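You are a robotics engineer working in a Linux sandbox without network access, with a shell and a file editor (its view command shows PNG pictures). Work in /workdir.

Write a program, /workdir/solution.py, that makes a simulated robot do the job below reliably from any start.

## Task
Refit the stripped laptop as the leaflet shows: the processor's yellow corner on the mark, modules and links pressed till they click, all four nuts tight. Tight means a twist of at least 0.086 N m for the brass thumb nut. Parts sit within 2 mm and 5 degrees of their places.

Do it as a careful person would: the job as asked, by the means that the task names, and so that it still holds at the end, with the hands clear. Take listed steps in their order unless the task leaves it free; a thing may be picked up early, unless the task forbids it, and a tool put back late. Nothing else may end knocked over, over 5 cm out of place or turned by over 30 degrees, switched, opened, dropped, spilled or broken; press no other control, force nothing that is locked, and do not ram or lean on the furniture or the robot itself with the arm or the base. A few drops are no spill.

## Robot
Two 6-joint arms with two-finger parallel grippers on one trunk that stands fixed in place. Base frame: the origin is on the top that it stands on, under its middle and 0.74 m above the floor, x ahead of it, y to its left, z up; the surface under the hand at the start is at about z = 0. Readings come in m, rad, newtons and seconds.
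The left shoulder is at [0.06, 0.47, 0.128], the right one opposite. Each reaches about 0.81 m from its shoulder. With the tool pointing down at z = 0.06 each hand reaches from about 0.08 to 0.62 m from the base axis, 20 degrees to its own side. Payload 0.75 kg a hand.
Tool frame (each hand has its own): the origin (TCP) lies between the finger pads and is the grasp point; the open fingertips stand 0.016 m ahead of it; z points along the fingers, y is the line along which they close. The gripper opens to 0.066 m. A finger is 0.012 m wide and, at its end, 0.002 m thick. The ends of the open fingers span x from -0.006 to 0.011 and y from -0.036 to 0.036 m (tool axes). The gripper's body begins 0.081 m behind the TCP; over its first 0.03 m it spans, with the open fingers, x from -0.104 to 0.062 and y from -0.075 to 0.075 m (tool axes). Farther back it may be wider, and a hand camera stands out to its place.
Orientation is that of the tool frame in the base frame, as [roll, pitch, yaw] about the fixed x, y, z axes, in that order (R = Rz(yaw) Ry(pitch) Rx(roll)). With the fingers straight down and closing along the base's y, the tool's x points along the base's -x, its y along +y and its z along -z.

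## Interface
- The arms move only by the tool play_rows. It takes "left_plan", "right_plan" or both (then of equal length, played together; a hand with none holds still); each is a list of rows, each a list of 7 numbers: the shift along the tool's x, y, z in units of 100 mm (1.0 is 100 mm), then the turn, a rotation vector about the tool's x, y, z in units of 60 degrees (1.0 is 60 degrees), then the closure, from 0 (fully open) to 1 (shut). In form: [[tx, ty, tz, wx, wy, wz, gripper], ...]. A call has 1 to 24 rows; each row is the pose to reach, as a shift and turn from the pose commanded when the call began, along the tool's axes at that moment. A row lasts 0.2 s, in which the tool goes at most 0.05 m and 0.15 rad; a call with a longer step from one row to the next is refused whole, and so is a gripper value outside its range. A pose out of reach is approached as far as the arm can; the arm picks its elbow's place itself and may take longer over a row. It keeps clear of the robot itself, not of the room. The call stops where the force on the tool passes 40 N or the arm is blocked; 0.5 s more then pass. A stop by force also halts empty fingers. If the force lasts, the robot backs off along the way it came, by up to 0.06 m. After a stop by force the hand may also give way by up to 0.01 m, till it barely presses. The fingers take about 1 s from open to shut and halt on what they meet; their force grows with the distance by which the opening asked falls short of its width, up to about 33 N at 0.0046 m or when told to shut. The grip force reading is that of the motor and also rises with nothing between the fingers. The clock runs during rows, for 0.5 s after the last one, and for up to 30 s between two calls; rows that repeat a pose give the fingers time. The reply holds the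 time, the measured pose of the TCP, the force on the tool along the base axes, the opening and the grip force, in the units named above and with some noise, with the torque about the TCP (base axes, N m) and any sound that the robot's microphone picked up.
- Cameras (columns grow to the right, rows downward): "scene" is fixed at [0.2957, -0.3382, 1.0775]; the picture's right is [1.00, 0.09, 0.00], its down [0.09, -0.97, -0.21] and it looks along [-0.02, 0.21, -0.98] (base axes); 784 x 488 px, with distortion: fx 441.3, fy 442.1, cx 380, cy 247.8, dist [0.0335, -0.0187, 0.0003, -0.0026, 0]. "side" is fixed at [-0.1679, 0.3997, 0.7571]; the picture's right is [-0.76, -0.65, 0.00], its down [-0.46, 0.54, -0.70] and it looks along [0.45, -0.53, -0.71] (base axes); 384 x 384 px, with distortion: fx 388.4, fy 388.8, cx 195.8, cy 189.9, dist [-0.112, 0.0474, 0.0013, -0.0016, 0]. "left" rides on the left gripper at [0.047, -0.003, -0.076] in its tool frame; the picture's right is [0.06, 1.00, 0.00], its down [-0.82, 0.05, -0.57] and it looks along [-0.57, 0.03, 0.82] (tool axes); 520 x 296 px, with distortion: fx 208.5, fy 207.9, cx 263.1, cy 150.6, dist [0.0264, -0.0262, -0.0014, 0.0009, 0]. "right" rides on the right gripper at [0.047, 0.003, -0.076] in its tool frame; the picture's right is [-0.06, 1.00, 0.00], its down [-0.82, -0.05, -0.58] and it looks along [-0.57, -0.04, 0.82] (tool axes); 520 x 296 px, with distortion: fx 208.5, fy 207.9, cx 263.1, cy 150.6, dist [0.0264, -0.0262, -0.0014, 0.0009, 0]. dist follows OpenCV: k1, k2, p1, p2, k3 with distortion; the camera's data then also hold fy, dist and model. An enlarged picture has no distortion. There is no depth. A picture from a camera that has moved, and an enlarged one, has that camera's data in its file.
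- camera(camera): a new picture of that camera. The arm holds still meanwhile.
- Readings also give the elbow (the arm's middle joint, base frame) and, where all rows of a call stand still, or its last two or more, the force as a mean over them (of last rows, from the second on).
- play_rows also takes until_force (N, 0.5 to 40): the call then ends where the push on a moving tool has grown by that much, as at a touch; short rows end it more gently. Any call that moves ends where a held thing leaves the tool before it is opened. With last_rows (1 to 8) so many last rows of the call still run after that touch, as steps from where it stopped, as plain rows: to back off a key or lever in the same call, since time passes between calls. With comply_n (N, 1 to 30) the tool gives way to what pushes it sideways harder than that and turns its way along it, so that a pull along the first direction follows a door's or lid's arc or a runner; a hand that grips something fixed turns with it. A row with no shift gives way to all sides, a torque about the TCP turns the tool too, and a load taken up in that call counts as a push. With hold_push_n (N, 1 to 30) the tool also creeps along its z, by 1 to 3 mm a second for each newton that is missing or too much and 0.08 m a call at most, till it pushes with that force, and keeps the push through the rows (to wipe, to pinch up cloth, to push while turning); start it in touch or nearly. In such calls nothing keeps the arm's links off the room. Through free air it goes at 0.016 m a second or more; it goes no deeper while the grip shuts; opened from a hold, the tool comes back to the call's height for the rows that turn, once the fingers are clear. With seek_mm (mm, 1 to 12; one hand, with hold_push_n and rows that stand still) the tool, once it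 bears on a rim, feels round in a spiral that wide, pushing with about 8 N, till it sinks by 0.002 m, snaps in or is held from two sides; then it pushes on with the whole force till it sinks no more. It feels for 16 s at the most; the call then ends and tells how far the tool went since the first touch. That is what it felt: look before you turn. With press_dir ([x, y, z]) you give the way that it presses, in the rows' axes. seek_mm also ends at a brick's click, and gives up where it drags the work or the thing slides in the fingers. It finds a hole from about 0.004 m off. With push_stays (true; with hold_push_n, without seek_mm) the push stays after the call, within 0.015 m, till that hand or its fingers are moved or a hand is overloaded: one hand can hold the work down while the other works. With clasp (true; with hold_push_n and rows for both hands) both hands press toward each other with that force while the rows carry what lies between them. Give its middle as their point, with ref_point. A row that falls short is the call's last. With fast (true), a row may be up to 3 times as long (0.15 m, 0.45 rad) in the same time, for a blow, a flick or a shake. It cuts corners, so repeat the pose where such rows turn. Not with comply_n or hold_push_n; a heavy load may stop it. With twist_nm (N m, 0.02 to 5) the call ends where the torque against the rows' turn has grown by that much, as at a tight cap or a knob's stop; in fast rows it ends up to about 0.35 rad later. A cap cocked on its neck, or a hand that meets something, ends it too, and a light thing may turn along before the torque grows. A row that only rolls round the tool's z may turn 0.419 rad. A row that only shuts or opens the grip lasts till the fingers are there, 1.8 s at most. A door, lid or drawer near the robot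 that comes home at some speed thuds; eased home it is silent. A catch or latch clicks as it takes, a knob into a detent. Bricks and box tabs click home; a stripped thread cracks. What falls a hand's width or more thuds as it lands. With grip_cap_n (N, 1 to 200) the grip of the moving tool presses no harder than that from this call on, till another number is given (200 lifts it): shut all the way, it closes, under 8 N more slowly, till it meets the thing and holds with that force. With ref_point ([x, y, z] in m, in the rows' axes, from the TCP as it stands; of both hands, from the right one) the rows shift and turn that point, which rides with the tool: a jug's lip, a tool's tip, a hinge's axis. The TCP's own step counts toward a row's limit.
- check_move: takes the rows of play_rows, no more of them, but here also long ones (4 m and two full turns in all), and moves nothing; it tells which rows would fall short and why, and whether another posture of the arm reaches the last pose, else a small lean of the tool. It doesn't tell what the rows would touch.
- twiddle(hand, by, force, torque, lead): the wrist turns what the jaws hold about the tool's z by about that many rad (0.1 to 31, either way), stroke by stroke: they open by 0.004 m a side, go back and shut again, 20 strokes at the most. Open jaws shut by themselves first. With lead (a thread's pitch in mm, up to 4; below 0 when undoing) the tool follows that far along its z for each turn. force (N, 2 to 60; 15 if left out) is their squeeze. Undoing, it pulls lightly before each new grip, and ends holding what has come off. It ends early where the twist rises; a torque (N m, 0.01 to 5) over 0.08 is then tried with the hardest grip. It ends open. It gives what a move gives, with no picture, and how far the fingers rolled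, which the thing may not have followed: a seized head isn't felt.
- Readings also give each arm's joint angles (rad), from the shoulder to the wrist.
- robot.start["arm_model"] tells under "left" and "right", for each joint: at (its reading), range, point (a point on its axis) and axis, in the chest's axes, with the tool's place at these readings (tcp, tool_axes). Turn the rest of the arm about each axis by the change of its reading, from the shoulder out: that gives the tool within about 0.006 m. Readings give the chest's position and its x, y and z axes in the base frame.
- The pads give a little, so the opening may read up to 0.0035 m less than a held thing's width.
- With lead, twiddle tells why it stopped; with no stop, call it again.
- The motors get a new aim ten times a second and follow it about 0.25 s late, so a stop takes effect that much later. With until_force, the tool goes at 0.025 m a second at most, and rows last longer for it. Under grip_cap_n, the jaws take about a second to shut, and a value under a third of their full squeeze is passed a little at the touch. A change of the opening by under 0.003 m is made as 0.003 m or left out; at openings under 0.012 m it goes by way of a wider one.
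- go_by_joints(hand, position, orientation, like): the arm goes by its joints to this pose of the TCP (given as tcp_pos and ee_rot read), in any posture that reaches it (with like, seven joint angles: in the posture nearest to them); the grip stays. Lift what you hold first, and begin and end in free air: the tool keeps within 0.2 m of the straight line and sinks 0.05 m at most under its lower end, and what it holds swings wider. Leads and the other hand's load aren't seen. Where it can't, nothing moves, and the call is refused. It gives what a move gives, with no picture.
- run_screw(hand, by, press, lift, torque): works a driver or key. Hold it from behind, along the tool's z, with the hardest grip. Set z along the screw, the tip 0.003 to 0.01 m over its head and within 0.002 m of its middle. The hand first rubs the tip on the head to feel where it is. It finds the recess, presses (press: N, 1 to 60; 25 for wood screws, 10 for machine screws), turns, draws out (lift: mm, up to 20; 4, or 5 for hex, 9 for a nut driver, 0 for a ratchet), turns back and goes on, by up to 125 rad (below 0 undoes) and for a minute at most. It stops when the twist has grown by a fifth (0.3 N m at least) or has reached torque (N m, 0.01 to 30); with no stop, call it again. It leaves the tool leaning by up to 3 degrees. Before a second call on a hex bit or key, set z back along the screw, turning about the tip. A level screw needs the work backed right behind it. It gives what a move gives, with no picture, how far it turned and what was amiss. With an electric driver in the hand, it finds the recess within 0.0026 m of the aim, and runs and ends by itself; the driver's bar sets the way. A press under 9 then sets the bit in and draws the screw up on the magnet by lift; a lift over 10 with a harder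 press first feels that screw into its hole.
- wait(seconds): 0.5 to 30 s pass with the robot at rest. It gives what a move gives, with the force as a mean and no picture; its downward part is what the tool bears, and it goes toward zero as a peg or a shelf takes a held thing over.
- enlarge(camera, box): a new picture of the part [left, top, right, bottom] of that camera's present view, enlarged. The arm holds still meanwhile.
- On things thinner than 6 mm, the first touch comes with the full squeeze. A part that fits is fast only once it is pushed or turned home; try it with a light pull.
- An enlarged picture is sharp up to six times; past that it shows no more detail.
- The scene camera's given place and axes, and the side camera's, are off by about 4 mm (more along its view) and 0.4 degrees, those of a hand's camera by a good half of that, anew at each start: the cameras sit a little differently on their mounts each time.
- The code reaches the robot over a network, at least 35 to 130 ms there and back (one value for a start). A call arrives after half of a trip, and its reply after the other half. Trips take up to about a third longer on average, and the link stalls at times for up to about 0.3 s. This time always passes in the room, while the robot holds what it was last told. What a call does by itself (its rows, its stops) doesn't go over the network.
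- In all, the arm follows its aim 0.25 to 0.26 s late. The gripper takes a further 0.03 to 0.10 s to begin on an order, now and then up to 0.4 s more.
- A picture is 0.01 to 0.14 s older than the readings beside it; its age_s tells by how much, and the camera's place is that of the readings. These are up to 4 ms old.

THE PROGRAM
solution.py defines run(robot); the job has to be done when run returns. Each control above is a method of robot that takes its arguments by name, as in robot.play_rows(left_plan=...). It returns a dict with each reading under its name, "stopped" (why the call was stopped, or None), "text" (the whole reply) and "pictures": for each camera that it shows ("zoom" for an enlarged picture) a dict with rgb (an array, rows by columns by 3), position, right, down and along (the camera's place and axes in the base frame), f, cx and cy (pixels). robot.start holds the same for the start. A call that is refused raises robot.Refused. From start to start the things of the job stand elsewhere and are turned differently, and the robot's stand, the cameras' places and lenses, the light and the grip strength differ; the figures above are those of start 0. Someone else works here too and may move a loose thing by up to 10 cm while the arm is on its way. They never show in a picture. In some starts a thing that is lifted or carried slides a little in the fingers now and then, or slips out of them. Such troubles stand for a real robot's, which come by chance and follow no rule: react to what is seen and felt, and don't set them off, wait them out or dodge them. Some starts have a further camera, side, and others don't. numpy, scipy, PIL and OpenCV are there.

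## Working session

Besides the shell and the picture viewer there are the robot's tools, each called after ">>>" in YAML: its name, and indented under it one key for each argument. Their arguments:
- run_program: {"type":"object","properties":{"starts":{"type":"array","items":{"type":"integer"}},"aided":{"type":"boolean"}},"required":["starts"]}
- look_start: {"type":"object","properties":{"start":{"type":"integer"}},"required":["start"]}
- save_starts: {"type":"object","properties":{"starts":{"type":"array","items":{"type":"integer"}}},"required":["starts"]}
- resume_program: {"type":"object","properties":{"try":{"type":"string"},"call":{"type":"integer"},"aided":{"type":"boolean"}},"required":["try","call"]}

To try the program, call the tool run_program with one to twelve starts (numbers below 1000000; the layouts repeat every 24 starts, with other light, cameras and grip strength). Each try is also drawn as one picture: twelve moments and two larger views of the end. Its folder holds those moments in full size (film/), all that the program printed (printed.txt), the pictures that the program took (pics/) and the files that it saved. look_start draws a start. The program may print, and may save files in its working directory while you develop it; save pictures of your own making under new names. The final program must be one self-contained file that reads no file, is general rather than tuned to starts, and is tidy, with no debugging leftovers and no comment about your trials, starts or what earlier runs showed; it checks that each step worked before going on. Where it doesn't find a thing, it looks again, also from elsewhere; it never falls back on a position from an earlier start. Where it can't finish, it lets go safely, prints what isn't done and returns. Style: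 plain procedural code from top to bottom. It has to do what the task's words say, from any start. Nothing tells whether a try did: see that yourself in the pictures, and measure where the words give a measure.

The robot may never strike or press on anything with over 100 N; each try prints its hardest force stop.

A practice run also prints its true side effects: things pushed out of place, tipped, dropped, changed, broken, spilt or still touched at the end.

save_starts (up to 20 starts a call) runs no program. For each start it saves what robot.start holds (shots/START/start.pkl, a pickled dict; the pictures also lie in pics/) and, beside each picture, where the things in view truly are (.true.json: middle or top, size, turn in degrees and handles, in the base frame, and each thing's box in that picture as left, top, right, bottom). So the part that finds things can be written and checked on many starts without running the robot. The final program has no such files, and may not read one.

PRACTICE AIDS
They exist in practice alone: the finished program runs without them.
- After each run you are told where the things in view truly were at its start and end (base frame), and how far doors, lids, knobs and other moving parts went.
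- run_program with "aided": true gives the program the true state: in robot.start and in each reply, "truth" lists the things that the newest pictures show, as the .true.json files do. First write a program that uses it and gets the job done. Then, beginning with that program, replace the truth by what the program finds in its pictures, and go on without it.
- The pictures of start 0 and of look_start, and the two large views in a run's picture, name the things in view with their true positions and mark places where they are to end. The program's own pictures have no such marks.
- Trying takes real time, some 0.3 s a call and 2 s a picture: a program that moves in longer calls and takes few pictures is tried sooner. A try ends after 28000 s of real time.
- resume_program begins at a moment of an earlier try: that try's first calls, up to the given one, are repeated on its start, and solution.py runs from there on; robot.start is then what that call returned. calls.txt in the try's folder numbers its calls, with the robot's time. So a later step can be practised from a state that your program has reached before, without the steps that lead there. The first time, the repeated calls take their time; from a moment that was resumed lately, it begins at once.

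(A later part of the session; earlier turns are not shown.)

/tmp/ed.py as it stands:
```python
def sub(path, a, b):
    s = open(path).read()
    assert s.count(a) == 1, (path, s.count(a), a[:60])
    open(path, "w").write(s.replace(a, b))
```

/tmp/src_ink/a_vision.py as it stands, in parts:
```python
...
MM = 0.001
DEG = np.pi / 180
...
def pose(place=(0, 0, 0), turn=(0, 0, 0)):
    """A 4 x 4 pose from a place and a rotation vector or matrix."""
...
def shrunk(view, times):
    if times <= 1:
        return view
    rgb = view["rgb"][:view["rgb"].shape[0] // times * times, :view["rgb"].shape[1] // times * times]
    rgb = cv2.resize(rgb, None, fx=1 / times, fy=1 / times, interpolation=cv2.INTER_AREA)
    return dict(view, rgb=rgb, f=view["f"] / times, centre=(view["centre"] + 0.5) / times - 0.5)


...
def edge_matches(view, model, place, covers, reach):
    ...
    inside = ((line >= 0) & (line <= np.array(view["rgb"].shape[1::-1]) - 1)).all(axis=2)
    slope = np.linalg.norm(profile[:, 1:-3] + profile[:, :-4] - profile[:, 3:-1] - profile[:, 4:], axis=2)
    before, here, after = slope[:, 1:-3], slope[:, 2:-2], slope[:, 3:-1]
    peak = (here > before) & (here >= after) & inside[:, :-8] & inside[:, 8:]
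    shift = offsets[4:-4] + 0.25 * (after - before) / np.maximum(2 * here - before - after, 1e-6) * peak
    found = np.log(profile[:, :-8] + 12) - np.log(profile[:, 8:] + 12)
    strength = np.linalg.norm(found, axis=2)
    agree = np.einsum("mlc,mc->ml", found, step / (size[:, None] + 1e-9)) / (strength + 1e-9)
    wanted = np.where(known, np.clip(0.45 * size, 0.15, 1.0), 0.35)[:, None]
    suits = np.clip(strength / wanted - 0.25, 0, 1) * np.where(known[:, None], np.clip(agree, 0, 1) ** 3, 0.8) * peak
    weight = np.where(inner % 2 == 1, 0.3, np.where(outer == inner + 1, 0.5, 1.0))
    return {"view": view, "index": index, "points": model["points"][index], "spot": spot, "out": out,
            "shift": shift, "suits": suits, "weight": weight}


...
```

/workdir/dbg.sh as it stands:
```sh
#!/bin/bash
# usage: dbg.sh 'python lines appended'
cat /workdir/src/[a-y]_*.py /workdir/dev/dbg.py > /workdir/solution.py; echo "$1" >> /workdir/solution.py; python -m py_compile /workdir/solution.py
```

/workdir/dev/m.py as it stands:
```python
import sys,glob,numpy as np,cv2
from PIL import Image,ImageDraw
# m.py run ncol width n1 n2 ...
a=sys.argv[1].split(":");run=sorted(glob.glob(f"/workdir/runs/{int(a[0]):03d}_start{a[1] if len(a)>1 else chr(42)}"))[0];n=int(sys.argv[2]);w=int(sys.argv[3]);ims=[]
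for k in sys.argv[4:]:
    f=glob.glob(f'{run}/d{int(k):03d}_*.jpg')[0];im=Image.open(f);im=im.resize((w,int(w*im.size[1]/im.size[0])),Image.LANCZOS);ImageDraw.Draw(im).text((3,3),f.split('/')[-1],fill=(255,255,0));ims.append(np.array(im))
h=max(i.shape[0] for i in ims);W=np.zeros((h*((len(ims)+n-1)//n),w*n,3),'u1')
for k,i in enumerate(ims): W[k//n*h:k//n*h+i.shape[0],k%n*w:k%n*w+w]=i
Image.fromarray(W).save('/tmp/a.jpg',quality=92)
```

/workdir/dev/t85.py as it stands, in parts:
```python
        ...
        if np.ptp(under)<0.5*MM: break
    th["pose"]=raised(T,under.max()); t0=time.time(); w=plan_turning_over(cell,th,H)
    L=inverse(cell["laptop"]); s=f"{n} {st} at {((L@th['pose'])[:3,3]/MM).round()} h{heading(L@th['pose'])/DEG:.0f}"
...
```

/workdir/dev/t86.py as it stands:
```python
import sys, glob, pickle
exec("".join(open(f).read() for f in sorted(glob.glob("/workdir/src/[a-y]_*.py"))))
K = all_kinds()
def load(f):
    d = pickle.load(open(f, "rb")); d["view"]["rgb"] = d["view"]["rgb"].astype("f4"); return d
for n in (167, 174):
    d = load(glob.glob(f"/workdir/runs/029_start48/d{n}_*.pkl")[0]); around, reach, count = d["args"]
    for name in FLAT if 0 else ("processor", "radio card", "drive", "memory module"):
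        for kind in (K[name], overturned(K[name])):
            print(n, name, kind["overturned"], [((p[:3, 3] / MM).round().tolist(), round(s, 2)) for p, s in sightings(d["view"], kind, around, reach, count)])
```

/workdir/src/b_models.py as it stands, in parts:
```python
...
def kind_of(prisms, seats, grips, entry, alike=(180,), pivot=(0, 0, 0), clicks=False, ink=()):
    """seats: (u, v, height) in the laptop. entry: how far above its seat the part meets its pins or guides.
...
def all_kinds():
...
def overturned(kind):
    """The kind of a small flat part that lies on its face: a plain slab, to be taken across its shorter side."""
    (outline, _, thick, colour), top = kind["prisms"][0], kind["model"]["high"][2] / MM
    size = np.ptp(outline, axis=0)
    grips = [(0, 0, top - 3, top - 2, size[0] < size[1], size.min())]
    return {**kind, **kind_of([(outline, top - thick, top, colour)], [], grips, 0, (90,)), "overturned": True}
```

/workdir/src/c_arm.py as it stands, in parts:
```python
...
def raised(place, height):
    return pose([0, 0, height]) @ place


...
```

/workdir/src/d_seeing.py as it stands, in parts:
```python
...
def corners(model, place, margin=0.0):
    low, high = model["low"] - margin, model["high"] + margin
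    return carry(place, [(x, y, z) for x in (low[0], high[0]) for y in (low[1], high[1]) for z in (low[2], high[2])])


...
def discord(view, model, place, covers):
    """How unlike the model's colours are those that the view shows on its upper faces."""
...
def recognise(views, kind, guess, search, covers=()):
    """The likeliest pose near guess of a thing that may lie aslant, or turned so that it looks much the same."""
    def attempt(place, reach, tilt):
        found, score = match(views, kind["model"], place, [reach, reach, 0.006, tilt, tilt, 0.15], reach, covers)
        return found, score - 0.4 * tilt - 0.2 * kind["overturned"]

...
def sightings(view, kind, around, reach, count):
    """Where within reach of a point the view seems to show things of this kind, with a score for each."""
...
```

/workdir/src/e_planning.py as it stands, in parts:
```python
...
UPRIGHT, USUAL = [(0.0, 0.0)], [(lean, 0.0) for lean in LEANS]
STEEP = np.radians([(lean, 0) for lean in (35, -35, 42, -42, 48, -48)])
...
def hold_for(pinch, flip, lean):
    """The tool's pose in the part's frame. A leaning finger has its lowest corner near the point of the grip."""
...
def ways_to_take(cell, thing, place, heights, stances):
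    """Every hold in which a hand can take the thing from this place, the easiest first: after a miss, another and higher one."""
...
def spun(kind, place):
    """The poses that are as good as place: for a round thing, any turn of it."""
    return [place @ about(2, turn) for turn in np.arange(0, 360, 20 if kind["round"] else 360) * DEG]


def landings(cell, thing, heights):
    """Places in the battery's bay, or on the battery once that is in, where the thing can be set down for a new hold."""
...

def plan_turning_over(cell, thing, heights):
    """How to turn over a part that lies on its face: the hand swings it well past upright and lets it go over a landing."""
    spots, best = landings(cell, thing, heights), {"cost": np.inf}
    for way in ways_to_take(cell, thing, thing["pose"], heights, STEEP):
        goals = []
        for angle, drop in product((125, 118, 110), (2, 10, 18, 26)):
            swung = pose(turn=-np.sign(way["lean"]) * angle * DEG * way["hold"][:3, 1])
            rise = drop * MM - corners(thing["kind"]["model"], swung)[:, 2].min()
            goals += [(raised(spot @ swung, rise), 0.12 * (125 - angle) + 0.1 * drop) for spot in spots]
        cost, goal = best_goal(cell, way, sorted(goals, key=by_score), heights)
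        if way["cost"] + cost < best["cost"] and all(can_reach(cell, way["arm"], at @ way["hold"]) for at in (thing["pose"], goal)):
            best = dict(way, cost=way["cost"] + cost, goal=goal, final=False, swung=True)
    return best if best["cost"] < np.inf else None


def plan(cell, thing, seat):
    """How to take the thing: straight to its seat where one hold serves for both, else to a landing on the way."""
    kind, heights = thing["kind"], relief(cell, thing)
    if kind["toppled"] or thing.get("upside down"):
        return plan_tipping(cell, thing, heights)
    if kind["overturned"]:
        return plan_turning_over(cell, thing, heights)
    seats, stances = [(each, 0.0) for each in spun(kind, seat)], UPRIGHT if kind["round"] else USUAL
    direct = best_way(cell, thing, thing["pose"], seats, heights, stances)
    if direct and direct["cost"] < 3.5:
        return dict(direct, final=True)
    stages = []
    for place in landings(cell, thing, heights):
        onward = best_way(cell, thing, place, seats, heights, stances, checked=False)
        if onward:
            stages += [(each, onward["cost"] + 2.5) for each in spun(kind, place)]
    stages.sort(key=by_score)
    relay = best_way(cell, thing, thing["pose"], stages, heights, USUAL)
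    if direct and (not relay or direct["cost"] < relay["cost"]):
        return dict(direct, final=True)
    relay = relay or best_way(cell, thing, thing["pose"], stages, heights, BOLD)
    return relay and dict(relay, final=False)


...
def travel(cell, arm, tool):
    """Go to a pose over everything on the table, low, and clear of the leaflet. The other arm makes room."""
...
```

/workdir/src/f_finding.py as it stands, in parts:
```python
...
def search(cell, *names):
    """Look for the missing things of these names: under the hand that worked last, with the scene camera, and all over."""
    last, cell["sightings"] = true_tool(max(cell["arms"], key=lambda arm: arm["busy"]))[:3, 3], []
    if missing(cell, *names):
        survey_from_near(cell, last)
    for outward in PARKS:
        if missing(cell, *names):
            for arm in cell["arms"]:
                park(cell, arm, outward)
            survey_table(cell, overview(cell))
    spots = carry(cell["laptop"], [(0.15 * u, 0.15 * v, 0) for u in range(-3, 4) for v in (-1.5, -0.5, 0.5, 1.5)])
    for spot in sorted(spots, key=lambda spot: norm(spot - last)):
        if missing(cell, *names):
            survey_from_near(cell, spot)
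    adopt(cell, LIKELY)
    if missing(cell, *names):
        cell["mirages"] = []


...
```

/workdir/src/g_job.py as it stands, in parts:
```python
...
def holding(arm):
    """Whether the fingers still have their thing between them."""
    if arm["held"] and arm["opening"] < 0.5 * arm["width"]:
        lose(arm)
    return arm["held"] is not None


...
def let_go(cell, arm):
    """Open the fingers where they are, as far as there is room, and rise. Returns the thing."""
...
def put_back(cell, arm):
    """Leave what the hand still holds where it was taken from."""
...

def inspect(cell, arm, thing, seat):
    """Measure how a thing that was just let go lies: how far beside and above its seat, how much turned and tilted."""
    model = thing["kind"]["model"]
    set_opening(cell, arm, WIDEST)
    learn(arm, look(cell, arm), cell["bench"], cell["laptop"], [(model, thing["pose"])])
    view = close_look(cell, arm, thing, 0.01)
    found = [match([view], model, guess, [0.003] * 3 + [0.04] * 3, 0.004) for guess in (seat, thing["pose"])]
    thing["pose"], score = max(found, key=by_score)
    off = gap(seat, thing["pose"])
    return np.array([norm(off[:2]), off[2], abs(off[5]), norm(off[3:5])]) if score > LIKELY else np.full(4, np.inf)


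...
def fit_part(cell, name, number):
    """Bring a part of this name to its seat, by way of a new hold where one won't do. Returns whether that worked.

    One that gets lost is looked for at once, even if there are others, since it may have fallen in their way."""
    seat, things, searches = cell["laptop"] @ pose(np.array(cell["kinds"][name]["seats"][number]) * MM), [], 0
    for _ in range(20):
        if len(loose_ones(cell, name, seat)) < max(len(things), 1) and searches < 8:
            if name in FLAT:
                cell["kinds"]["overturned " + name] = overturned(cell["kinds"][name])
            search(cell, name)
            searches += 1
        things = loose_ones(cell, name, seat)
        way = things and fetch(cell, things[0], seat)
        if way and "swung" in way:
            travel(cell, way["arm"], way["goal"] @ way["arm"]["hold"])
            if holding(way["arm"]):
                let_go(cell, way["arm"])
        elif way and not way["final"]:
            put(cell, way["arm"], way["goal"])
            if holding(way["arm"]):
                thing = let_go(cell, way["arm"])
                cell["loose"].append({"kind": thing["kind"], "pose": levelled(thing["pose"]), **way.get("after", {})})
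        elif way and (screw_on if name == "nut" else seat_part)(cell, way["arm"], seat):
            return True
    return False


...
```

View /tmp/a.jpg

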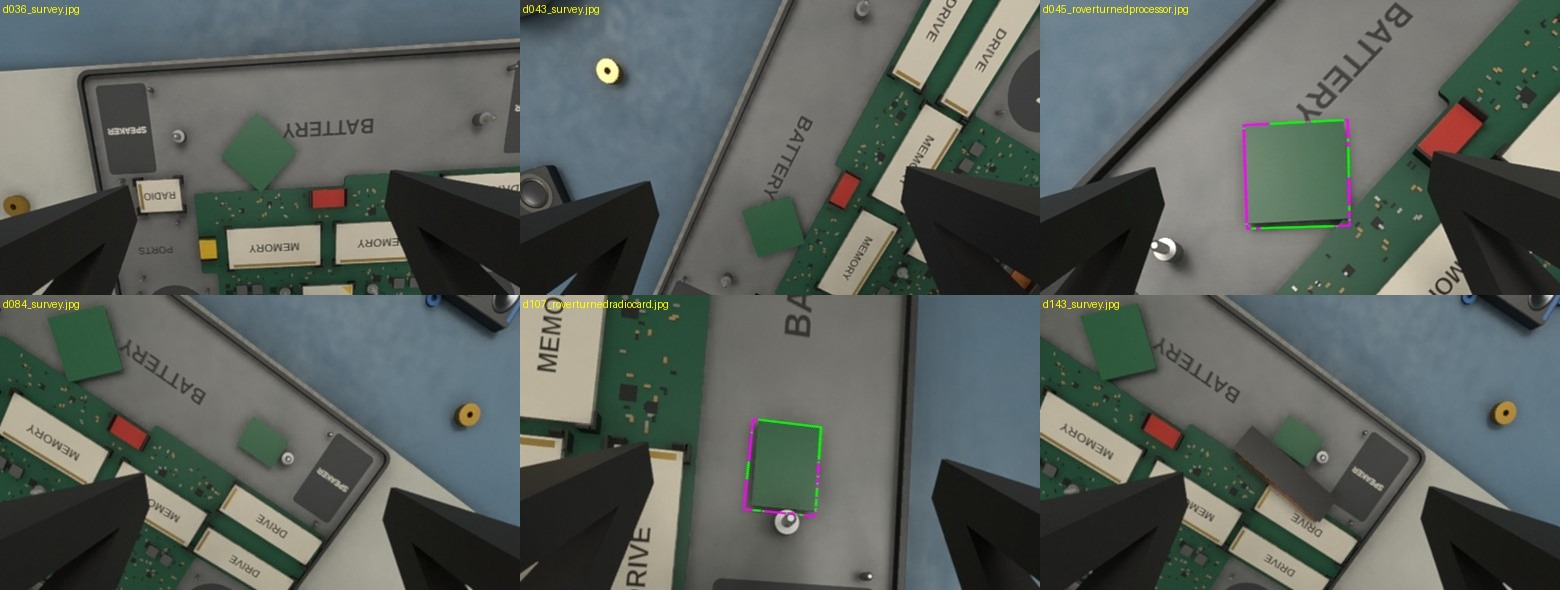

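```bash
cd /workdir && cat > /tmp/e2.py <<'EOF'
exec(open("/tmp/ed.py").read())
sub("src/a_vision.py", "np.clip(0.45 * size, 0.15, 1.0), 0.35)", 'np.clip(0.45 * size, 0.15, 1.0), model.get("contrast", 0.35))')
sub("src/b_models.py", '''    grips = [(0, 0, top - 3, top - 2, size[0] < size[1], size.min())]
    return {**kind, **kind_of([(outline, top - thick, top, colour)], [], grips, 0, (90,)), "overturned": True}
''', '''    slab = kind_of([(outline, top - thick, top, colour)], [], [(0, 0, top - 3, top - 2, size[0] < size[1], size.min())], 0, (90,))
    slab["model"]["contrast"] = 0.15
    return {**kind, **slab, "overturned": True}
''')
sub("src/d_seeing.py", '0.2 * kind["overturned"]', '0.12 * kind["overturned"]')
sub("src/e_planning.py", '''and lets it go over a landing."""
    spots, best = landings(cell, thing, heights), {"cost": np.inf}
    for way in ways_to_take(cell, thing, thing["pose"], heights, STEEP):
        goals = []
        for angle, drop in product((125, 118, 110), (2, 10, 18, 26)):
            swung = pose(turn=-np.sign(way["lean"]) * angle * DEG * way["hold"][:3, 1])
            rise = drop * MM - corners(thing["kind"]["model"], swung)[:, 2].min()
''', '''and lets it topple onto a landing."""
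    model, spots, best = thing["kind"]["model"], landings(cell, thing, heights), {"cost": np.inf}
    for way in ways_to_take(cell, thing, thing["pose"], heights, STEEP):
        axis, goals = -np.sign(way["lean"]) * way["hold"][:3, 1], []
        for angle, drop in product((125, 118, 110), (2, 10, 18, 26)):
            swung = pose(np.cross([0, 0, 1], axis) * (model["high"] - model["low"]) / 3, angle * DEG * axis)
            rise = drop * MM - corners(model, swung)[:, 2].min()
''')
EOF
python /tmp/e2.py && python dev/t86.py | sed 's/np.float64//g' && python dev/t85.py 1 "drive" "radio card" | cut -c1-150 && ./dbg.sh '
ORDER[:] = [("processor", 0), ("drive", 0)] if START % 2 else [("radio card", 0), ("processor", 0)]
_fp = fit_part
def fit_part(cell, name, number):
    seat = cell["laptop"] @ pose(np.array(cell["kinds"][name]["seats"][number]) * MM)
    things = loose_ones(cell, name, seat)
    if things:
        th = things[0]; keep = plan
        globals()["plan"] = lambda cell, thing, seat: plan_turning_over(cell, thing, relief(cell, thing))
        way = fetch(cell, th, seat)
        globals()["plan"] = keep
        log("FLIP", name, bool(way), way and _p(way["goal"]))
        if way:
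            travel(cell, way["arm"], way["goal"] @ way["arm"]["hold"])
            if holding(way["arm"]): let_go(cell, way["arm"])
            _save("dropped", look(cell, way["arm"]))
            log("FLIPPED", _truth(name, way["goal"]))
            cell["loose"] = [t for t in cell["loose"] if t["kind"]["name"] != name]
    r = _fp(cell, name, number)
    if not r: log("GAVE UP", name)
    return r
_missing = missing
def missing(cell, *names):
    known = [thing["kind"]["name"] for thing in cell["loose"] + cell["fitted"]]
    if "fit_part" in _S.get("stack", []): return any(known.count(n) < 1 and n in dict(ORDER) for n in names)
    return _missing(cell, *names)
' && sed -i 's/and searches < 8:/and searches < 3:/; s/    for _ in range(20):/    for _ in range(5):/; s/for spot in sorted(spots, key=lambda spot: norm(spot - last)):/for spot in sorted(spots, key=lambda spot: norm(spot - last))[:2]:/' solution.py
```

```text
167 processor False [([319.0, -88.0, -5.0], (0.14)), ([208.0, 5.0, 9.0], (0.11))]
167 processor True [([350.0, -76.0, 18.0], (0.39)), ([315.0, 5.0, 8.0], (0.05))]
167 radio card False [([318.0, -80.0, 17.0], (0.26)), ([317.0, 3.0, 34.0], (0.36))]
167 radio card True [([272.0, 48.0, 9.0], (0.69)), ([371.0, -98.0, 5.0], (0.19))]
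167 drive False [([282.0, -23.0, 18.0], (0.1)), ([321.0, -22.0, 12.0], (0.11))]
167 drive True [([163.0, 96.0, 14.0], (-0.42)), ([164.0, 95.0, 13.0], (-0.42))]
167 memory module False [([314.0, -100.0, 31.0], (0.25)), ([324.0, -17.0, 16.0], (0.17))]
167 memory module True [([316.0, -102.0, 19.0], (0.25)), ([281.0, -97.0, 31.0], (0.08))]
174 processor False [([317.0, -85.0, 16.0], (0.1)), ([211.0, 4.0, 14.0], (0.1))]
174 processor True [([353.0, -79.0, 10.0], (0.34)), ([283.0, -83.0, 13.0], (0.3))]
174 radio card False [([320.0, -49.0, 20.0], (0.41)), ([310.0, -75.0, 37.0], (0.35))]
174 radio card True [([272.0, 48.0, 9.0], (0.71)), ([348.0, -70.0, 18.0], (0.33))]
174 drive False [([283.0, -27.0, 8.0], (0.15)), ([325.0, -15.0, 4.0], (0.13))]
174 drive True [([132.0, 110.0, 14.0], (-0.4)), ([132.0, 109.0, 14.0], (-0.4))]
174 memory module False [([314.0, -100.0, 28.0], (0.3)), ([279.0, -13.0, 32.0], (0.06))]
174 memory module True [([316.0, -102.0, 18.0], (0.26)), ([279.0, -94.0, 34.0], (0.16))]
drive 11 at [144. 158.   8.] h-45 0.0s
drive 12 at [162. 176.   8.] h159 right lean 42 cost 5.5 angle 110 low 19 tip [-20. -70.  55.] q [ 1.   0.3  2.3  2.3  0.8 -2.7] 0.4s
drive 13 at [208.  99.   8.] h93 right lean 42 cost 6.1 angle 110 low 19 tip [-20. -70.  55.] q [ 1.   0.3  2.3  2.3  0.8 -2.7] 0.7s
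drive 19 at [196. 137.   8.] h179 right lean -48 cost 5.4 angle 110 low 27 tip [ 47. -70.  59.] q [0.8 0.2 2.4 2.1 0.7 0.5] 0.7s
drive 16 at [269. 150.   8.] h-44 right lean 42 cost 4.9 angle 110 low 27 tip [ 45. -70.  63.] q [ 0.5  0.1  2.7  1.8  1.  -2.7] 0.5s
drive 18 at [140. 186.   8.] h4 right lean 42 cost 5.3 angle 110 low 19 tip [-20. -70.  55.] q [ 1.   0.3  2.3  2.3  0.8 -2.7] 0.4s
drive 19 at [-228.  -20.    8.] h36 0.1s
drive 8 at [185. 153.   8.] h102 0.0s
radio card 22 at [-293.  -20.    8.] h35 0.4s
radio card 4 at [-246.  -25.    8.] h-140 0.4s
radio card 3 at [-70. -68.  17.] h-156 right lean 42 cost 5.5 angle 110 low 43 tip [ -5. -75.  56.] q [ 0.8  0.6  1.8  1.3  1.3 -2.3] 1.7s
radio card 2 at [-259.  -34.    8.] h138 2.4s
radio card 3 at [ -8. -69.  17.] h65 right lean 42 cost 5.5 angle 110 low 43 tip [ -5. -75.  56.] q [ 0.8  0.6  1.8  1.3  1.3 -2.3] 1.7s
radio card 9 at [-232.  -53.    8.] h-28 left lean 42 cost 5.4 angle 110 low 43 tip [  5. -75.  56.] q [-0.9  0.7  1.5 -1.3  1.3  2.1] 2.7s
radio card 12 at [-211.  -69.    8.] h3 left lean 42 cost 6.3 angle 110 low 43 tip [  5. -75.  56.] q [-0.9  0.7  1.5 -1.3  1.3  2.1] 4.4s
radio card 16 at [-256.  -37.    8.] h111 1.4s
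```

```bash
cd /workdir && cat > /tmp/e3.py <<'EOF'
exec(open("/tmp/ed.py").read())
s = open("src/e_planning.py").read()
a, b = s.index("def plan_turning_over"), s.index("def plan(cell")
s = s[:a] + '''def topplings(cell, thing, heights):
    """The poses, swung well past upright, from which a part that lay on its face topples onto a landing, with their costs."""
    model, spots, goals = thing["kind"]["model"], landings(cell, thing, heights), []
    for drop, side in product((6, 16, 26), (-1, 1)):
        axis = side * hold_for(thing["kind"]["grips"][0], 0, 0)[:3, 1]
        swung = pose(np.cross([0, 0, 1], axis) * (model["high"] - model["low"]) / 3, 110 * DEG * axis)
        goals += [(raised(spot @ swung, drop * MM - corners(model, swung)[:, 2].min()), 0.04 * drop) for spot in spots]
    return goals


''' + s[b:]
open("src/e_planning.py", "w").write(s)
sub("src/e_planning.py", '''    if kind["overturned"]:
        return plan_turning_over(cell, thing, heights)
    seats, stances = [(each, 0.0) for each in spun(kind, seat)], UPRIGHT if kind["round"] else USUAL
''', '''    seats, stances = [(each, 0.0) for each in spun(kind, seat)], UPRIGHT if kind["round"] else USUAL
    if kind["overturned"]:
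        seats, stances = topplings(cell, thing, heights), STEEP
''')
sub("src/e_planning.py", '''"""How to take the thing: straight to its seat where one hold serves for both, else to a landing on the way."""''',
 '''"""How to take the thing: straight to its seat where one hold serves for both, else to a landing on the way.

    For one that lies on its face, the place where it is turned over stands for the seat."""''')
sub("src/g_job.py", '''        if way and "swung" in way:
            travel(cell, way["arm"], way["goal"] @ way["arm"]["hold"])
            if holding(way["arm"]):
                let_go(cell, way["arm"])
        elif way and not way["final"]:
''', '''        if way and not way["final"]:
''')
sub("src/g_job.py", '''        elif way and (screw_on if''', '''        elif way and things[0]["kind"]["overturned"]:
            turn_over(cell, way["arm"], way["goal"])
        elif way and (screw_on if''')
sub("src/g_job.py", '''def inspect(cell, arm, thing, seat):''', '''def turn_over(cell, arm, goal):
    """Swing the held part past upright and let it topple onto its foot. It has to be looked for after that."""
    if travel(cell, arm, goal @ arm["hold"]):
        put_back(cell, arm)
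    elif holding(arm):
        let_go(cell, arm)


def inspect(cell, arm, thing, seat):''')
EOF
python /tmp/e3.py && sed -i 's/w=plan_turning_over(cell,th,H)/w=plan(cell,th,seat)/; s/cost {w\[.cost.\]:.1f} angle/final {w["final"]} cost {w["cost"]:.1f} angle/' dev/t85.py && sed -i "s/{w\[\"final\"\]}/{w['final']}/; s/{w\[\"cost\"\]:.1f}/{w['cost']:.1f}/" dev/t85.py && (timeout 280 python dev/t85.py 1 "drive" "processor" | cut -c1-150 > /tmp/o1.txt & timeout 280 python dev/t85.py 2 "radio card" "memory module" | cut -c1-150 > /tmp/o2.txt; wait; cat /tmp/o1.txt /tmp/o2.txt)
```

```text
drive 11 at [144. 158.   8.] h-45 right lean 0 final False cost 6.0 angle 0 low 24 tip [ 63. -70.  22.] q [ 1.1  0.3  1.8  0.   1.  -0.4] 5.2s
drive 12 at [162. 176.   8.] h159 right lean 42 final True cost 3.4 angle 110 low 33 tip [ 45. -70.  69.] q [ 0.8  0.2  2.5  2.1  0.9 -2.7] 0.3s
drive 13 at [208.  99.   8.] h93 right lean -48 final True cost 3.9 angle 110 low 33 tip [ 47. -70.  65.] q [0.8 0.1 2.4 2.  0.7 0.6] 5.5s
drive 19 at [196. 137.   8.] h179 right lean -48 final True cost 3.2 angle 110 low 33 tip [ 47. -70.  65.] q [0.8 0.1 2.4 2.  0.7 0.6] 0.4s
drive 16 at [269. 150.   8.] h-44 right lean 42 final True cost 2.6 angle 110 low 33 tip [ 45. -70.  69.] q [ 0.5  0.   2.7  1.8  1.  -2.7] 0.3s
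drive 18 at [140. 186.   8.] h4 right lean 42 final True cost 3.2 angle 110 low 33 tip [ 45. -70.  69.] q [ 0.8  0.2  2.5  2.1  0.9 -2.7] 0.3s
drive 19 at [-228.  -20.    8.] h36 left lean -10 final False cost 6.7 angle 0 low 24 tip [ 39. -70.  23.] q [-1.2  0.8  1.  -0.1  1.2  0.3] 5.3s
drive 8 at [185. 153.   8.] h102 right lean 0 final False cost 5.3 angle 0 low 24 tip [ 63. -70.  22.] q [ 1.1  0.2  2.   0.   1.  -0.5] 5.0s
processor 22 at [230.  25.   8.] h74 right lean 10 final False cost 4.7 angle 0 low 20 tip [ -0. -70.  19.] q [1.2 0.6 1.3 0.1 1.4 0.3] 21.1s
processor 4 at [317.  91.   8.] h35 right lean 42 final True cost 2.1 angle 110 low 43 tip [ -7. -77.  60.] q [ 0.8  0.6  1.8  1.3  1.3 -2.3] 1.1s
processor 9 at [196.  74.   8.] h-166 right lean 42 final True cost 2.1 angle 110 low 43 tip [ -7. -77.  60.] q [ 0.8  0.6  1.8  1.3  1.3 -2.3] 1.0s
processor 22 at [358.  77.   8.] h138 right lean 48 final True cost 2.1 angle 110 low 33 tip [ -7. -77.  50.] q [ 0.8  0.5  1.8  1.2  1.2 -2.2] 0.8s
processor 3 at [210.  89.   8.] h114 right lean 0 final False cost 4.7 angle 0 low 20 tip [ -2. -68.  18.] q [1.2 0.5 1.5 0.  1.1 0.4] 20.1s
processor 9 at [339.  66.   8.] h-144 right lean 48 final True cost 2.0 angle 110 low 33 tip [ -7. -77.  50.] q [ 0.8  0.5  1.8  1.2  1.2 -2.2] 1.1s
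processor 23 at [324. 110.   8.] h110 right lean 48 final True cost 2.1 angle 110 low 33 tip [ -7. -77.  50.] q [ 0.7  0.5  1.9  1.2  1.3 -2.3] 0.3s
processor 18 at [64. 56. 20.] h-180 right lean 42 final True cost 2.2 angle 110 low 43 tip [ -7. -77.  60.] q [ 0.8  0.6  1.8  1.3  1.3 -2.3] 1.3s
radio card 20 at [-239.  -48.    8.] h-171 left lean 42 final True cost 3.0 angle 110 low 43 tip [  5. -75.  56.] q [-0.9  0.7  1.5 -1.3  1.3  2.1] 1.
radio card 6 at [-230.   47.    8.] h129 left lean 10 final False cost 4.6 angle 0 low 21 tip [-65. -70.  19.] q [-1.2  0.6  1.3 -0.2  1.2 -1.9] 38.6s
radio card 11 at [-278.  -52.    8.] h-48 left lean 42 final True cost 3.8 angle 110 low 43 tip [  5. -75.  56.] q [-0.9  0.7  1.5 -1.3  1.3  2.1] 39.
radio card 2 at [-231.  -78.    8.] h-148 left lean 10 final False cost 4.6 angle 0 low 21 tip [ -0. -70.  19.] q [-1.2  0.7  1.2 -0.2  1.2 -1.9] 36.0
radio card 18 at [-272.  -36.    8.] h-47 left lean 42 final True cost 2.7 angle 110 low 43 tip [  5. -75.  56.] q [-0.9  0.7  1.5 -1.3  1.3  2.1] 1.3
radio card 12 at [-73. -84.  17.] h-21 left lean 48 final True cost 2.0 angle 110 low 33 tip [  5. -75.  46.] q [-0.9  0.7  1.5 -1.2  1.2  2.1] 0.7s
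radio card 23 at [-15. -66.  17.] h-167 right lean 42 final True cost 3.5 angle 110 low 43 tip [ -0. -77.  56.] q [ 0.8  0.8  1.2  0.8  2.  -2.4] 1.4s
radio card 13 at [-208.  -52.    8.] h157 left lean 10 final False cost 4.7 angle 0 low 21 tip [ -0. -70.  19.] q [-1.2  0.7  1.2 -0.2  1.2 -1.9] 38.8
memory module 2 at [-247.   55.    8.] h16 left lean 42 final True cost 4.3 angle 110 low 33 tip [-46. -70.  64.] q [-1.   0.3  2.2 -2.3  0.7  2.7] 4.
memory module 10 at [-243.  -11.    8.] h-102 left lean 35 final True cost 4.3 angle 110 low 33 tip [ 85. -70.  64.] q [-1.2  0.8  1.3 -2.3  0.4  2.4]
memory module 12 at [-312.   16.    8.] h-117 left lean -10 final False cost 6.9 angle 0 low 21 tip [ 39. -70.  20.] q [-1.2  0.8  1.  -0.1  1.2  0.3]
memory module 19 at [-232.  -17.    8.] h60 left lean 48 final True cost 4.8 angle 110 low 23 tip [-46. -70.  54.] q [-1.   0.3  2.2 -2.2  0.6  2.5] 4
memory module 5 at [-341.  -26.    8.] h114 left lean 42 final True cost 3.6 angle 110 low 33 tip [-46. -70.  64.] q [-1.   0.3  2.2 -2.3  0.7  2.7] 5
memory module 17 at [-285.  -12.    8.] h15 left lean 42 final True cost 4.2 angle 110 low 33 tip [-46. -70.  64.] q [-1.   0.3  2.2 -2.3  0.7  2.7] 5
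memory module 16 at [-326.   13.    8.] h176 right lean 42 final True cost 3.2 angle 110 low 33 tip [ 46. -70.  64.] q [ 0.4  0.1  2.7  1.8  1.  -2.7]
memory module 17 at [-196.  -57.    8.] h-99 left lean -48 final True cost 4.7 angle 110 low 33 tip [-48. -70.  60.] q [-1.   0.3  2.2 -2.1  0.6 -0.6]
```

```bash
cd /workdir && ./dbg.sh '
ORDER[:] = [("processor", 0), ("drive", 0)] if START % 2 else [("radio card", 0), ("processor", 0)]
_fp = fit_part
def _flip(cell, thing, seat):
    heights = relief(cell, thing)
    way = best_way(cell, thing, thing["pose"], topplings(cell, thing, heights), heights, STEEP)
    return way and dict(way, final=True)
def fit_part(cell, name, number):
    seat = cell["laptop"] @ pose(np.array(cell["kinds"][name]["seats"][number]) * MM)
    things = loose_ones(cell, name, seat)
    if things:
        th = things[0]; keep = plan
        globals()["plan"] = _flip
        way = fetch(cell, th, seat)
        globals()["plan"] = keep
        log("FLIP", name, bool(way), way and _p(way["goal"]))
        if way:
            turn_over(cell, way["arm"], way["goal"])
            _save("dropped", look(cell, way["arm"]))
            log("FLIPPED", _truth(name, way["goal"]))
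            cell["loose"] = [t for t in cell["loose"] if t["kind"]["name"] != name]
    r = _fp(cell, name, number)
    if not r: log("GAVE UP", name)
    return r
_missing = missing
def missing(cell, *names):
    known = [thing["kind"]["name"] for thing in cell["loose"] + cell["fitted"]]
    if "fit_part" in _S.get("stack", []): return any(known.count(n) < 1 and n in dict(ORDER) for n in names)
    return _missing(cell, *names)
' && sed -i 's/and searches < 8:/and searches < 3:/; s/    for _ in range(20):/    for _ in range(6):/; s/for spot in sorted(spots, key=lambda spot: norm(spot - last)):/for spot in sorted(spots, key=lambda spot: norm(spot - last))[:2]:/' solution.py; python -m py_compile solution.py
```

```text
(no output)
```

>>> run_program:
  starts: [3,12]
  aided: true

```text
start 3: the program ran to its end; ended at 355 s after 273 calls; force stops 0; side effects: none; picture: runs/036_start3/film.png
truly, at the start (base frame, m): blower fan middle [0.394, 0.191, 0.014], turned -90.0 degrees; blue marked speaker middle [0.188, 0.22, 0.015], turned -31.0 degrees; blower fan middle [0.213, -0.38, 0.014], turned 158.0 degrees; red marked speaker middle [0.159, -0.256, 0.011], turned -82.0 degrees; processor middle [0.381, -0.356, 0.017], turned -90.0 degrees; copper heat sink middle [0.464, -0.041, 0.017], turned -90.0 degrees; purple port board middle [0.306, -0.355, 0.02], turned -90.0 degrees; flat battery middle [0.474, 0.259, 0.015], turned -90.0 degrees; memory module middle [0.393, 0.289, 0.018], turned -90.0 degrees; solid state drive middle [0.473, -0.281, 0.019], turned -90.0 degrees; memory module middle [0.331, 0.289, 0.018], turned -90.0 degrees; solid state drive middle [0.473, -0.396, 0.019], turned -90.0 degrees; radio card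 middle [0.269, 0.289, 0.018], turned -90.0 degrees; yellow link middle [0.384, -0.293, 0.012], turned -3.0 degrees; red link middle [0.5, -0.269, 0.012], turned 155.0 degrees; brass thumb nut middle [0.12, 0.176, 0.005], turned -94.0 degrees
truly, at the end (base frame, m): blower fan middle [0.394, 0.191, 0.014], turned -90.0 degrees; blue marked speaker middle [0.188, 0.22, 0.015], turned -31.0 degrees; blower fan middle [0.213, -0.38, 0.014], turned 158.0 degrees; red marked speaker middle [0.159, -0.256, 0.011], turned -82.0 degrees; processor middle [0.367, -0.041, 0.025], turned -90.0 degrees; copper heat sink middle [0.464, -0.041, 0.017], turned -90.0 degrees; purple port board middle [0.306, -0.355, 0.02], turned -90.0 degrees; flat battery middle [0.474, 0.259, 0.015], turned -90.0 degrees; memory module middle [0.393, 0.289, 0.018], turned -90.0 degrees; solid state drive middle [0.473, -0.281, 0.019], turned -90.0 degrees; memory module middle [0.331, 0.289, 0.018], turned -90.0 degrees; solid state drive middle [0.32, 0.078, 0.027], turned -91.0 degrees; radio card middle [0.269, 0.289, 0.018], turned -90.0 degrees; yellow link middle [0.384, -0.293, 0.012], turned -3.0 degrees; red link middle [0.5, -0.269, 0.012], turned 155.0 degrees; brass thumb nut middle [0.12, 0.176, 0.005], turned -94.0 degrees
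All parts are fitted.

start 12: the program ran to its end; ended at 322 s after 258 calls; force stops 0; side effects: none; picture: runs/036_start12/film.png
truly, at the start (base frame, m): blower fan middle [0.394, 0.191, 0.014], turned -90.0 degrees; blue marked speaker middle [0.073, 0.111, 0.006], turned 6.0 degrees; blower fan middle [0.353, -0.492, 0.011], turned 92.0 degrees; red marked speaker middle [0.067, -0.164, 0.006], turned 133.0 degrees; processor middle [0.381, -0.356, 0.017], turned -90.0 degrees; copper heat sink middle [0.464, -0.041, 0.017], turned -90.0 degrees; purple port board middle [0.306, -0.355, 0.02], turned -90.0 degrees; flat battery middle [0.474, 0.259, 0.015], turned -90.0 degrees; memory module middle [0.393, 0.289, 0.018], turned -90.0 degrees; solid state drive middle [0.473, -0.281, 0.019], turned -90.0 degrees; memory module middle [0.331, 0.289, 0.018], turned -90.0 degrees; solid state drive middle [0.473, -0.396, 0.019], turned -90.0 degrees; radio card middle [0.269, 0.289, 0.018], turned -90.0 degrees; yellow link middle [0.513, -0.424, 0.012], turned 170.0 degrees; red link middle [0.291, -0.404, 0.012], turned 56.0 degrees; brass thumb nut middle [0.136, 0.155, 0.005], turned -19.0 degrees
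truly, at the end (base frame, m): blower fan middle [0.394, 0.191, 0.014], turned -90.0 degrees; blue marked speaker middle [0.073, 0.111, 0.006], turned 6.0 degrees; blower fan middle [0.353, -0.492, 0.011], turned 92.0 degrees; red marked speaker middle [0.067, -0.164, 0.006], turned 133.0 degrees; processor middle [0.381, -0.356, 0.017], turned -90.0 degrees; copper heat sink middle [0.464, -0.041, 0.017], turned -90.0 degrees; purple port board middle [0.306, -0.355, 0.02], turned -90.0 degrees; flat battery middle [0.474, 0.259, 0.015], turned -90.0 degrees; memory module middle [0.393, 0.289, 0.018], turned -90.0 degrees; solid state drive middle [0.473, -0.281, 0.019], turned -90.0 degrees; memory module middle [0.331, 0.289, 0.018], turned -90.0 degrees; solid state drive middle [0.473, -0.396, 0.019], turned -90.0 degrees; radio card middle [0.25, -0.045, 0.02], turned -178.0 degrees; yellow link middle [0.513, -0.424, 0.012], turned 170.0 degrees; red link middle [0.291, -0.404, 0.012], turned 56.0 degrees; brass thumb nut middle [0.136, 0.155, 0.005], turned -19.0 degrees
Not done: a radio card is not fitted; a processor is not fitted
```

```bash
cd /workdir; for s in 3 12; do grep -v -E "opening|travel|learn|park|match other|steer|check_move|lower|push" runs/036_start$s/log.txt | cut -c1-210 | sed -n '/FLIP /,$p' | grep -v "inspect\|settle\|put ->"; echo; done
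```

```text
  94    138  FLIP processor True [-8.9 -78.9 52.1 h135.0 t110.0]
 101    150  FLIPPED truth [231. -50.  19.] z[0.017, 0.022] yaw 30.0 tilt 180
 101    150  ===== processor 0
 107    161        adopt overturnedprocessor [9.2 -74.3 18.6 h119.9 t0.0] [0.53]
 107    161    survey 3s d035_survey overturn0.53 processo0.20 overturn0.19
 107    161   search -> True 3s
 108    161   plan processor [9.2 -74.3 18.6 h119.9 t0.0] left lean 42 cost 2.1 final True open 54 hold [ 9.4  0.  15. ] goal [8.9 -78.9 62.1 h-45.0 t110.0] 1s
 115    176    recognise processor [6.3 -71.9 28.3 h29.9 t0.0] s-0.09 d [3.5 1.2 9.7][ -0.   0. -90.] d036_rprocessor
 115    176    recognise overturnedprocessor [9.2 -74.8 16.7 h-150.0 t0.4] s0.43 d [-0.4  0.2 -1.9][-0.3 -0.4 90.2] d037_roverturnedprocessor
 115    176   spot -> True
 116    176   plan processor [9.2 -74.8 16.7 h-150.0 t0.4] right lean 42 cost 2.1 final True open 54 hold [-9.4  0.  15.5] goal [-8.9 -78.9 62.1 h45.0 t110.0] 1s
 122    188    match overturnedprocessor [8.9 -74.4 17.6 h-149.9 t0.4] s0.68 d [ 0.  -0.5  1. ][ 0.6 -0.3  0.1] d038_overturnedprocessor
 134    200    grip -> True
 135    202   take -> True
 147    225        adopt processor [6.3 -62.2 15.4 h-45.0 t0.0] [0.72]
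 147    225    survey 2s d039_survey processo0.72 overturn0.27 overturn0.21
 147    225   search -> True 3s
 148    225   plan processor [6.3 -62.2 15.4 h-45.0 t0.0] right lean 0 cost 0.1 final True open 46 hold [ 0.   2.4 18.5] goal [0.0 62.0 22.6 h0.0 t0.0] 0s
 153    232    recognise processor [5.5 -62.5 17.4 h-44.9 t0.1] s0.82 d [-0.3 -0.8  2. ][ 0.  -0.1  0.1] d040_rprocessor
 153    232    recognise overturnedprocessor [5.5 -62.6 14.6 h-45.0 t0.1] s0.32 d [-0.3 -0.8 -0.9][-0.1 -0.  -0. ] d041_roverturnedprocessor
 153    232   spot -> True
 154    232   plan processor [5.5 -62.5 17.4 h-44.9 t0.1] right lean 0 cost 0.0 final True open 46 hold [ 0.   2.4 18.3] goal [0.0 62.0 22.6 h0.0 t0.0] 0s
 157    236    match processor [5.6 -62.5 17.7 h-45.0 t0.2] s0.86 d [0.1 0.1 0.3][-0.2 -0.1 -0.1] d042_processor
 168    247    grip -> True
 169    249   take -> True
 175    254    match processor [0.2 62.6 40.9 h0.3 t0.5] s0.65 d [ 0.  -0.2 -0.4][-0.3  0.   0. ] d044_processor
 191    269    match processor [0.2 61.7 22.5 h0.1 t0.2] s0.79 d [ 0.2 -0.3 -0.1][-0.1 -0.1  0.1] d046_processor
 191    269    match processor [0.2 61.7 22.5 h0.1 t0.2] s0.79 d [ 0.5 -0.2 -0.2][-0.4 -0.4 -0.1] d047_processor
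 191    269  RESULT processor 0 True [0.2 61.7 22.5 h0.1 t0.2] truth [366. -41.  25.] z[0.023, 0.027] yaw -90.0 tilt 0
 191    269  FLIP drive False None
 191    269  ===== drive 0
 194    269   plan drive [355.0 169.5 12.7 h0.0 t0.2] right lean 28 cost 0.5 final True open 38 hold [ 4.   0.  17.9] goal [-119.0 15.0 22.6 h0.0 t0.0] 0s
 199    276    recognise drive [355.8 168.4 15.0 h0.1 t0.1] s0.81 d [ 0.8 -1.1  2.4][-0.2 -0.   0. ] d048_rdrive
 199    276   spot -> True
 202    276   plan drive [355.8 168.4 15.0 h0.1 t0.1] right lean 28 cost 0.4 final True open 38 hold [ 4.   0.  17.9] goal [-119.0 15.0 22.6 h0.0 t0.0] 0s
 205    280    match drive [356.1 168.2 15.0 h0.0 t0.2] s0.82 d [ 0.3 -0.2 -0. ][-0.1 -0.1 -0. ] d049_drive
 216    291    grip -> True
 217    293   take -> True
 223    299    match drive [-119.4 15.8 41.8 h0.1 t0.3] s0.76 d [-0.6 -0.1  0.1][-0.  -0.3  0.1] d051_drive
 244    319    match drive [-119.1 15.2 23.8 h-0.5 t0.6] s0.83 d [-0.1  0.2  1.2][-0.4 -0.4 -0.5] d053_drive
 244    319    match drive [-119.1 15.2 23.8 h-0.5 t0.6] s0.82 d [0.4 0.2 0.3][-0.4 -0.5 -0.2] d054_drive
 262    342     REPLY play_rows None {'heard': 'snap'}
 269    349    match drive [-119.1 15.1 22.9 h-0.6 t0.9] s0.82 d [-0.1  0.1  0.3][ 0.9  0.  -0.6] d057_drive
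 269    349    match drive [-119.1 15.1 22.9 h-0.6 t0.9] s0.82 d [ 0.1 -0.1 -0.9][ 1.3  0.4 -0.1] d058_drive
 269    349  RESULT drive 0 True [-119.1 15.1 22.9 h-0.6 t0.9] truth [320.  78.  27.] z[0.023, 0.031] yaw -91.0 tilt 0
 269    349  put_back -> None
 271    353  put_back -> None
 273    355  END

  99    140  FLIP radio card True [7.1 -77.1 48.8 h135.0 t110.0]
 107    153  FLIPPED truth [250. -45.  20.] z[0.017, 0.022] yaw -178.0 tilt 180
 107    153  ===== radio card 0
 114    165    survey 2s d035_survey radiocar0.40 radiocar0.34 overturn0.29
 129    173        adopt overturnedradiocard [3.3 -54.1 14.3 h92.4 t0.1] [0.59]
 129    173    survey 4s d038_survey overturn0.59 radiocar0.40 radiocar0.38
 129    173   search -> True 9s
 130    173   plan radio card [3.3 -54.1 14.3 h92.4 t0.1] right lean 42 cost 2.3 final True open 38 hold [ 9.4  0.  16.6] goal [-7.1 -77.1 58.8 h-135.0 t110.0] 1s
 135    186    recognise radiocard [3.7 -50.7 22.0 h92.4 t35.3] s0.00 d [ 3.4 -0.5  7.7][-1.7 35.3  0. ] d039_rradiocard
 135    186    recognise overturnedradiocard [3.8 -54.7 17.4 h92.3 t0.1] s0.34 d [-0.6 -0.5  3. ][ 0.  -0.1 -0.1] d040_roverturnedradiocard
 135    186   spot -> False
 140    193    survey 2s d041_survey radiocar0.37 radiocar0.37 overturn0.31
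 155    201    survey 5s d044_survey overturn0.58 radiocar0.37 radiocar0.37
 170    213    survey 4s d047_survey overturn0.59 overturn0.58 radiocar0.38
 177    229    survey 2s d048_survey overturn0.59 overturn0.58 radiocar0.38
 182    235    survey 2s d049_survey overturn0.59 overturn0.58 radiocar0.38
 182    235       adopt overturnedradiocard [3.5 -54.3 16.1 h92.6 t0.1] [0.59]
 182    235   search -> True 19s
 183    235   plan radio card [3.5 -54.3 16.1 h92.6 t0.1] right lean 42 cost 2.2 final True open 38 hold [ 9.4  0.  15.8] goal [-7.1 -77.1 58.8 h-135.0 t110.0] 1s
 188    245    recognise radiocard [3.5 -47.4 35.4 h92.7 t36.9] s0.01 d [ 6.9 -0.2 19.3][ 7.4 36.2  0.2] d050_rradiocard
 188    245    recognise overturnedradiocard [3.7 -53.6 19.5 h92.1 t3.7] s0.28 d [ 0.7 -0.2  3.4][ 0.7 -3.5 -0.5] d051_roverturnedradiocard
 188    245   spot -> False
 193    252    survey 2s d052_survey radiocar0.37 radiocar0.32 overturn0.30
 208    260    survey 4s d055_survey overturn0.60 radiocar0.38 radiocar0.37
 223    272    survey 4s d058_survey overturn0.60 overturn0.59 radiocar0.38
 230    288    survey 2s d059_survey overturn0.60 overturn0.59 radiocar0.38
 235    294    survey 2s d060_survey overturn0.60 overturn0.59 radiocar0.38
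 235    294       adopt radiocard [120.5 -31.3 22.0 h0.6 t0.0] [0.38]
 235    294   search -> True 20s
 236    294   plan radio card [120.5 -31.3 22.0 h0.6 t0.0] right lean 10 cost 0.2 final True open 37 hold [-0.9  0.  18.3] goal [120.0 -31.0 22.6 h0.0 t0.0] 0s
 241    301    recognise radiocard [119.6 -31.2 27.0 h0.0 t7.2] s0.35 d [-0.9  0.2  4.9][ 0.5  7.2 -0.6] d061_rradiocard
 241    301    recognise overturnedradiocard [119.9 -31.3 18.8 h0.1 t0.0] s0.29 d [-0.6  0.  -3.3][-0.   0.1 -0.5] d062_roverturnedradiocard
 241    301   spot -> True
 243    301   plan radio card [119.5 -31.2 27.1 h0.0 t7.5] right lean 10 cost 0.1 final True open 37 hold [-0.9  0.  18.3] goal [120.0 -31.0 22.6 h0.0 t0.0] 0s
 246    305    match radiocard [119.8 -30.9 25.7 h0.3 t7.4] s0.24 d [ 0.4  0.3 -1.4][ 0.2 -0.2  0.2] d063_radiocard
 246    305   take -> False
 248    305   plan radio card [119.5 -31.2 27.1 h0.0 t7.5] right lean 10 cost 0.5 final True open 37 hold [-7.1  0.  18.6] goal [120.0 -31.0 22.6 h0.0 t0.0] 0s
 254    315    recognise radiocard [120.7 -31.1 26.5 h-0.3 t18.3] s0.32 d [ 1.2  0.  -0.5][ 1.9 10.6 -0.3] d064_rradiocard
 254    315    recognise overturnedradiocard [120.2 -31.0 19.1 h-0.2 t2.4] s0.26 d [ 1.7  0.1 -7.8][ 0.1 -9.9 -0.2] d065_roverturnedradiocard
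 254    315   spot -> False
 254    315  RESULT radio card 0 False None None
 254    315  GAVE UP radio card
 254    315  put_back -> None
 256    320  put_back -> None
 258    322  END
```

```bash
cd /workdir && cat > dev/t87.py <<'EOF'
import sys, glob, pickle
exec("".join(open(f).read() for f in sorted(glob.glob("/workdir/src/[a-y]_*.py"))))
K = all_kinds()
def load(run,n):
    d = pickle.load(open(glob.glob(f"/workdir/runs/{run}/d{n:03d}_*.pkl")[0], "rb")); d["view"]["rgb"] = d["view"]["rgb"].astype("f4"); return d
for run,n,name in [("036_start12",40,"radio card"),("036_start12",51,"radio card"),("036_start3",37,"processor"),("035_start3",54,"radio card"),("035_start12",45,"processor"),("035_start12",57,"processor"),("035_start12",107,"radio card"),("035_start12",141,"drive"),("035_start3",117,"memory module"),
   ("036_start3",41,"processor"),("035_start3",100,"drive"),("035_start3",121,"memory module"),("035_start3",129,"memory module"),("035_start3",137,"memory module"),("035_start12",131,"radio card"),("035_start3",78,"radio card")]:
    d=load(run,n); out=[]
    for times,faint in [(1,.15),(2,.15),(1,.1),(2,.1),(1,.07)]:
        kind=overturned(K[name]); kind["model"]["contrast"]=faint; view=shrunk(d["view"],times)
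        f=[recognise([view],kind,d["guess"],0.012),*sightings(view,kind,d["guess"][:3,3],0.02,1)]
        p,s=max(f,key=by_score); out.append(f"{s:.2f}(z{p[2,3]/MM:.0f} d{discord(view,kind['model'],p,()):.2f})")
    print(run,n,name[:6],*out,flush=True)
EOF
python dev/t87.py; python dev/m.py 036:12 3 520 35 40 51
```

```text
036_start12 40 radio  0.34(z17 d0.49) 0.38(z18 d0.49) 0.41(z17 d0.49) 0.39(z18 d0.49) 0.42(z17 d0.49)
036_start12 51 radio  0.28(z20 d0.49) 0.36(z18 d0.49) 0.36(z19 d0.49) 0.38(z18 d0.49) 0.37(z20 d0.49)
036_start3 37 proces 0.43(z17 d0.37) 0.45(z17 d0.36) 0.44(z17 d0.37) 0.45(z17 d0.36) 0.44(z17 d0.37)
035_start3 54 radio  0.35(z17 d0.43) 0.46(z17 d0.43) 0.40(z17 d0.43) 0.46(z17 d0.43) 0.41(z17 d0.43)
035_start12 45 proces 0.51(z17 d0.40) 0.46(z17 d0.40) 0.54(z17 d0.40) 0.46(z17 d0.40) 0.54(z17 d0.40)
035_start12 57 proces 0.51(z17 d0.40) 0.50(z17 d0.40) 0.53(z17 d0.40) 0.50(z17 d0.40) 0.53(z17 d0.40)
035_start12 107 radio  0.54(z17 d0.32) 0.56(z17 d0.32) 0.55(z17 d0.32) 0.56(z17 d0.32) 0.55(z17 d0.32)
035_start12 141 drive 0.70(z21 d0.09) 0.68(z21 d0.09) 0.71(z21 d0.09) 0.69(z21 d0.09) 0.72(z21 d0.09)
035_start3 117 memory 0.72(z29 d0.08) 0.74(z28 d0.08) 0.72(z29 d0.08) 0.74(z28 d0.08) 0.72(z29 d0.08)
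036_start3 41 proces 0.32(z15 d0.68) 0.31(z15 d0.69) 0.32(z15 d0.68) 0.31(z15 d0.69) 0.32(z15 d0.68)
035_start3 100 drive 0.28(z2 d0.67) 0.36(z9 d0.67) 0.28(z2 d0.67) 0.36(z9 d0.67) 0.28(z2 d0.67)
035_start3 121 memory 0.56(z25 d0.14) 0.66(z25 d0.12) 0.64(z23 d0.13) 0.66(z25 d0.12) 0.57(z25 d0.14)
035_start3 129 memory 0.63(z10 d0.15) 0.68(z10 d0.13) 0.63(z10 d0.15) 0.68(z10 d0.13) 0.64(z10 d0.15)
035_start3 137 memory 0.63(z22 d0.18) 0.67(z23 d0.18) 0.63(z22 d0.18) 0.67(z23 d0.18) 0.63(z22 d0.18)
035_start12 131 radio  0.30(z19 d0.75) 0.30(z19 d0.75) 0.30(z19 d0.75) 0.30(z19 d0.75) 0.30(z19 d0.75)
035_start3 78 radio  0.24(z28 d0.27) 0.31(z27 d0.27) 0.28(z28 d0.27) 0.34(z27 d0.27) 0.31(z28 d0.27)
```

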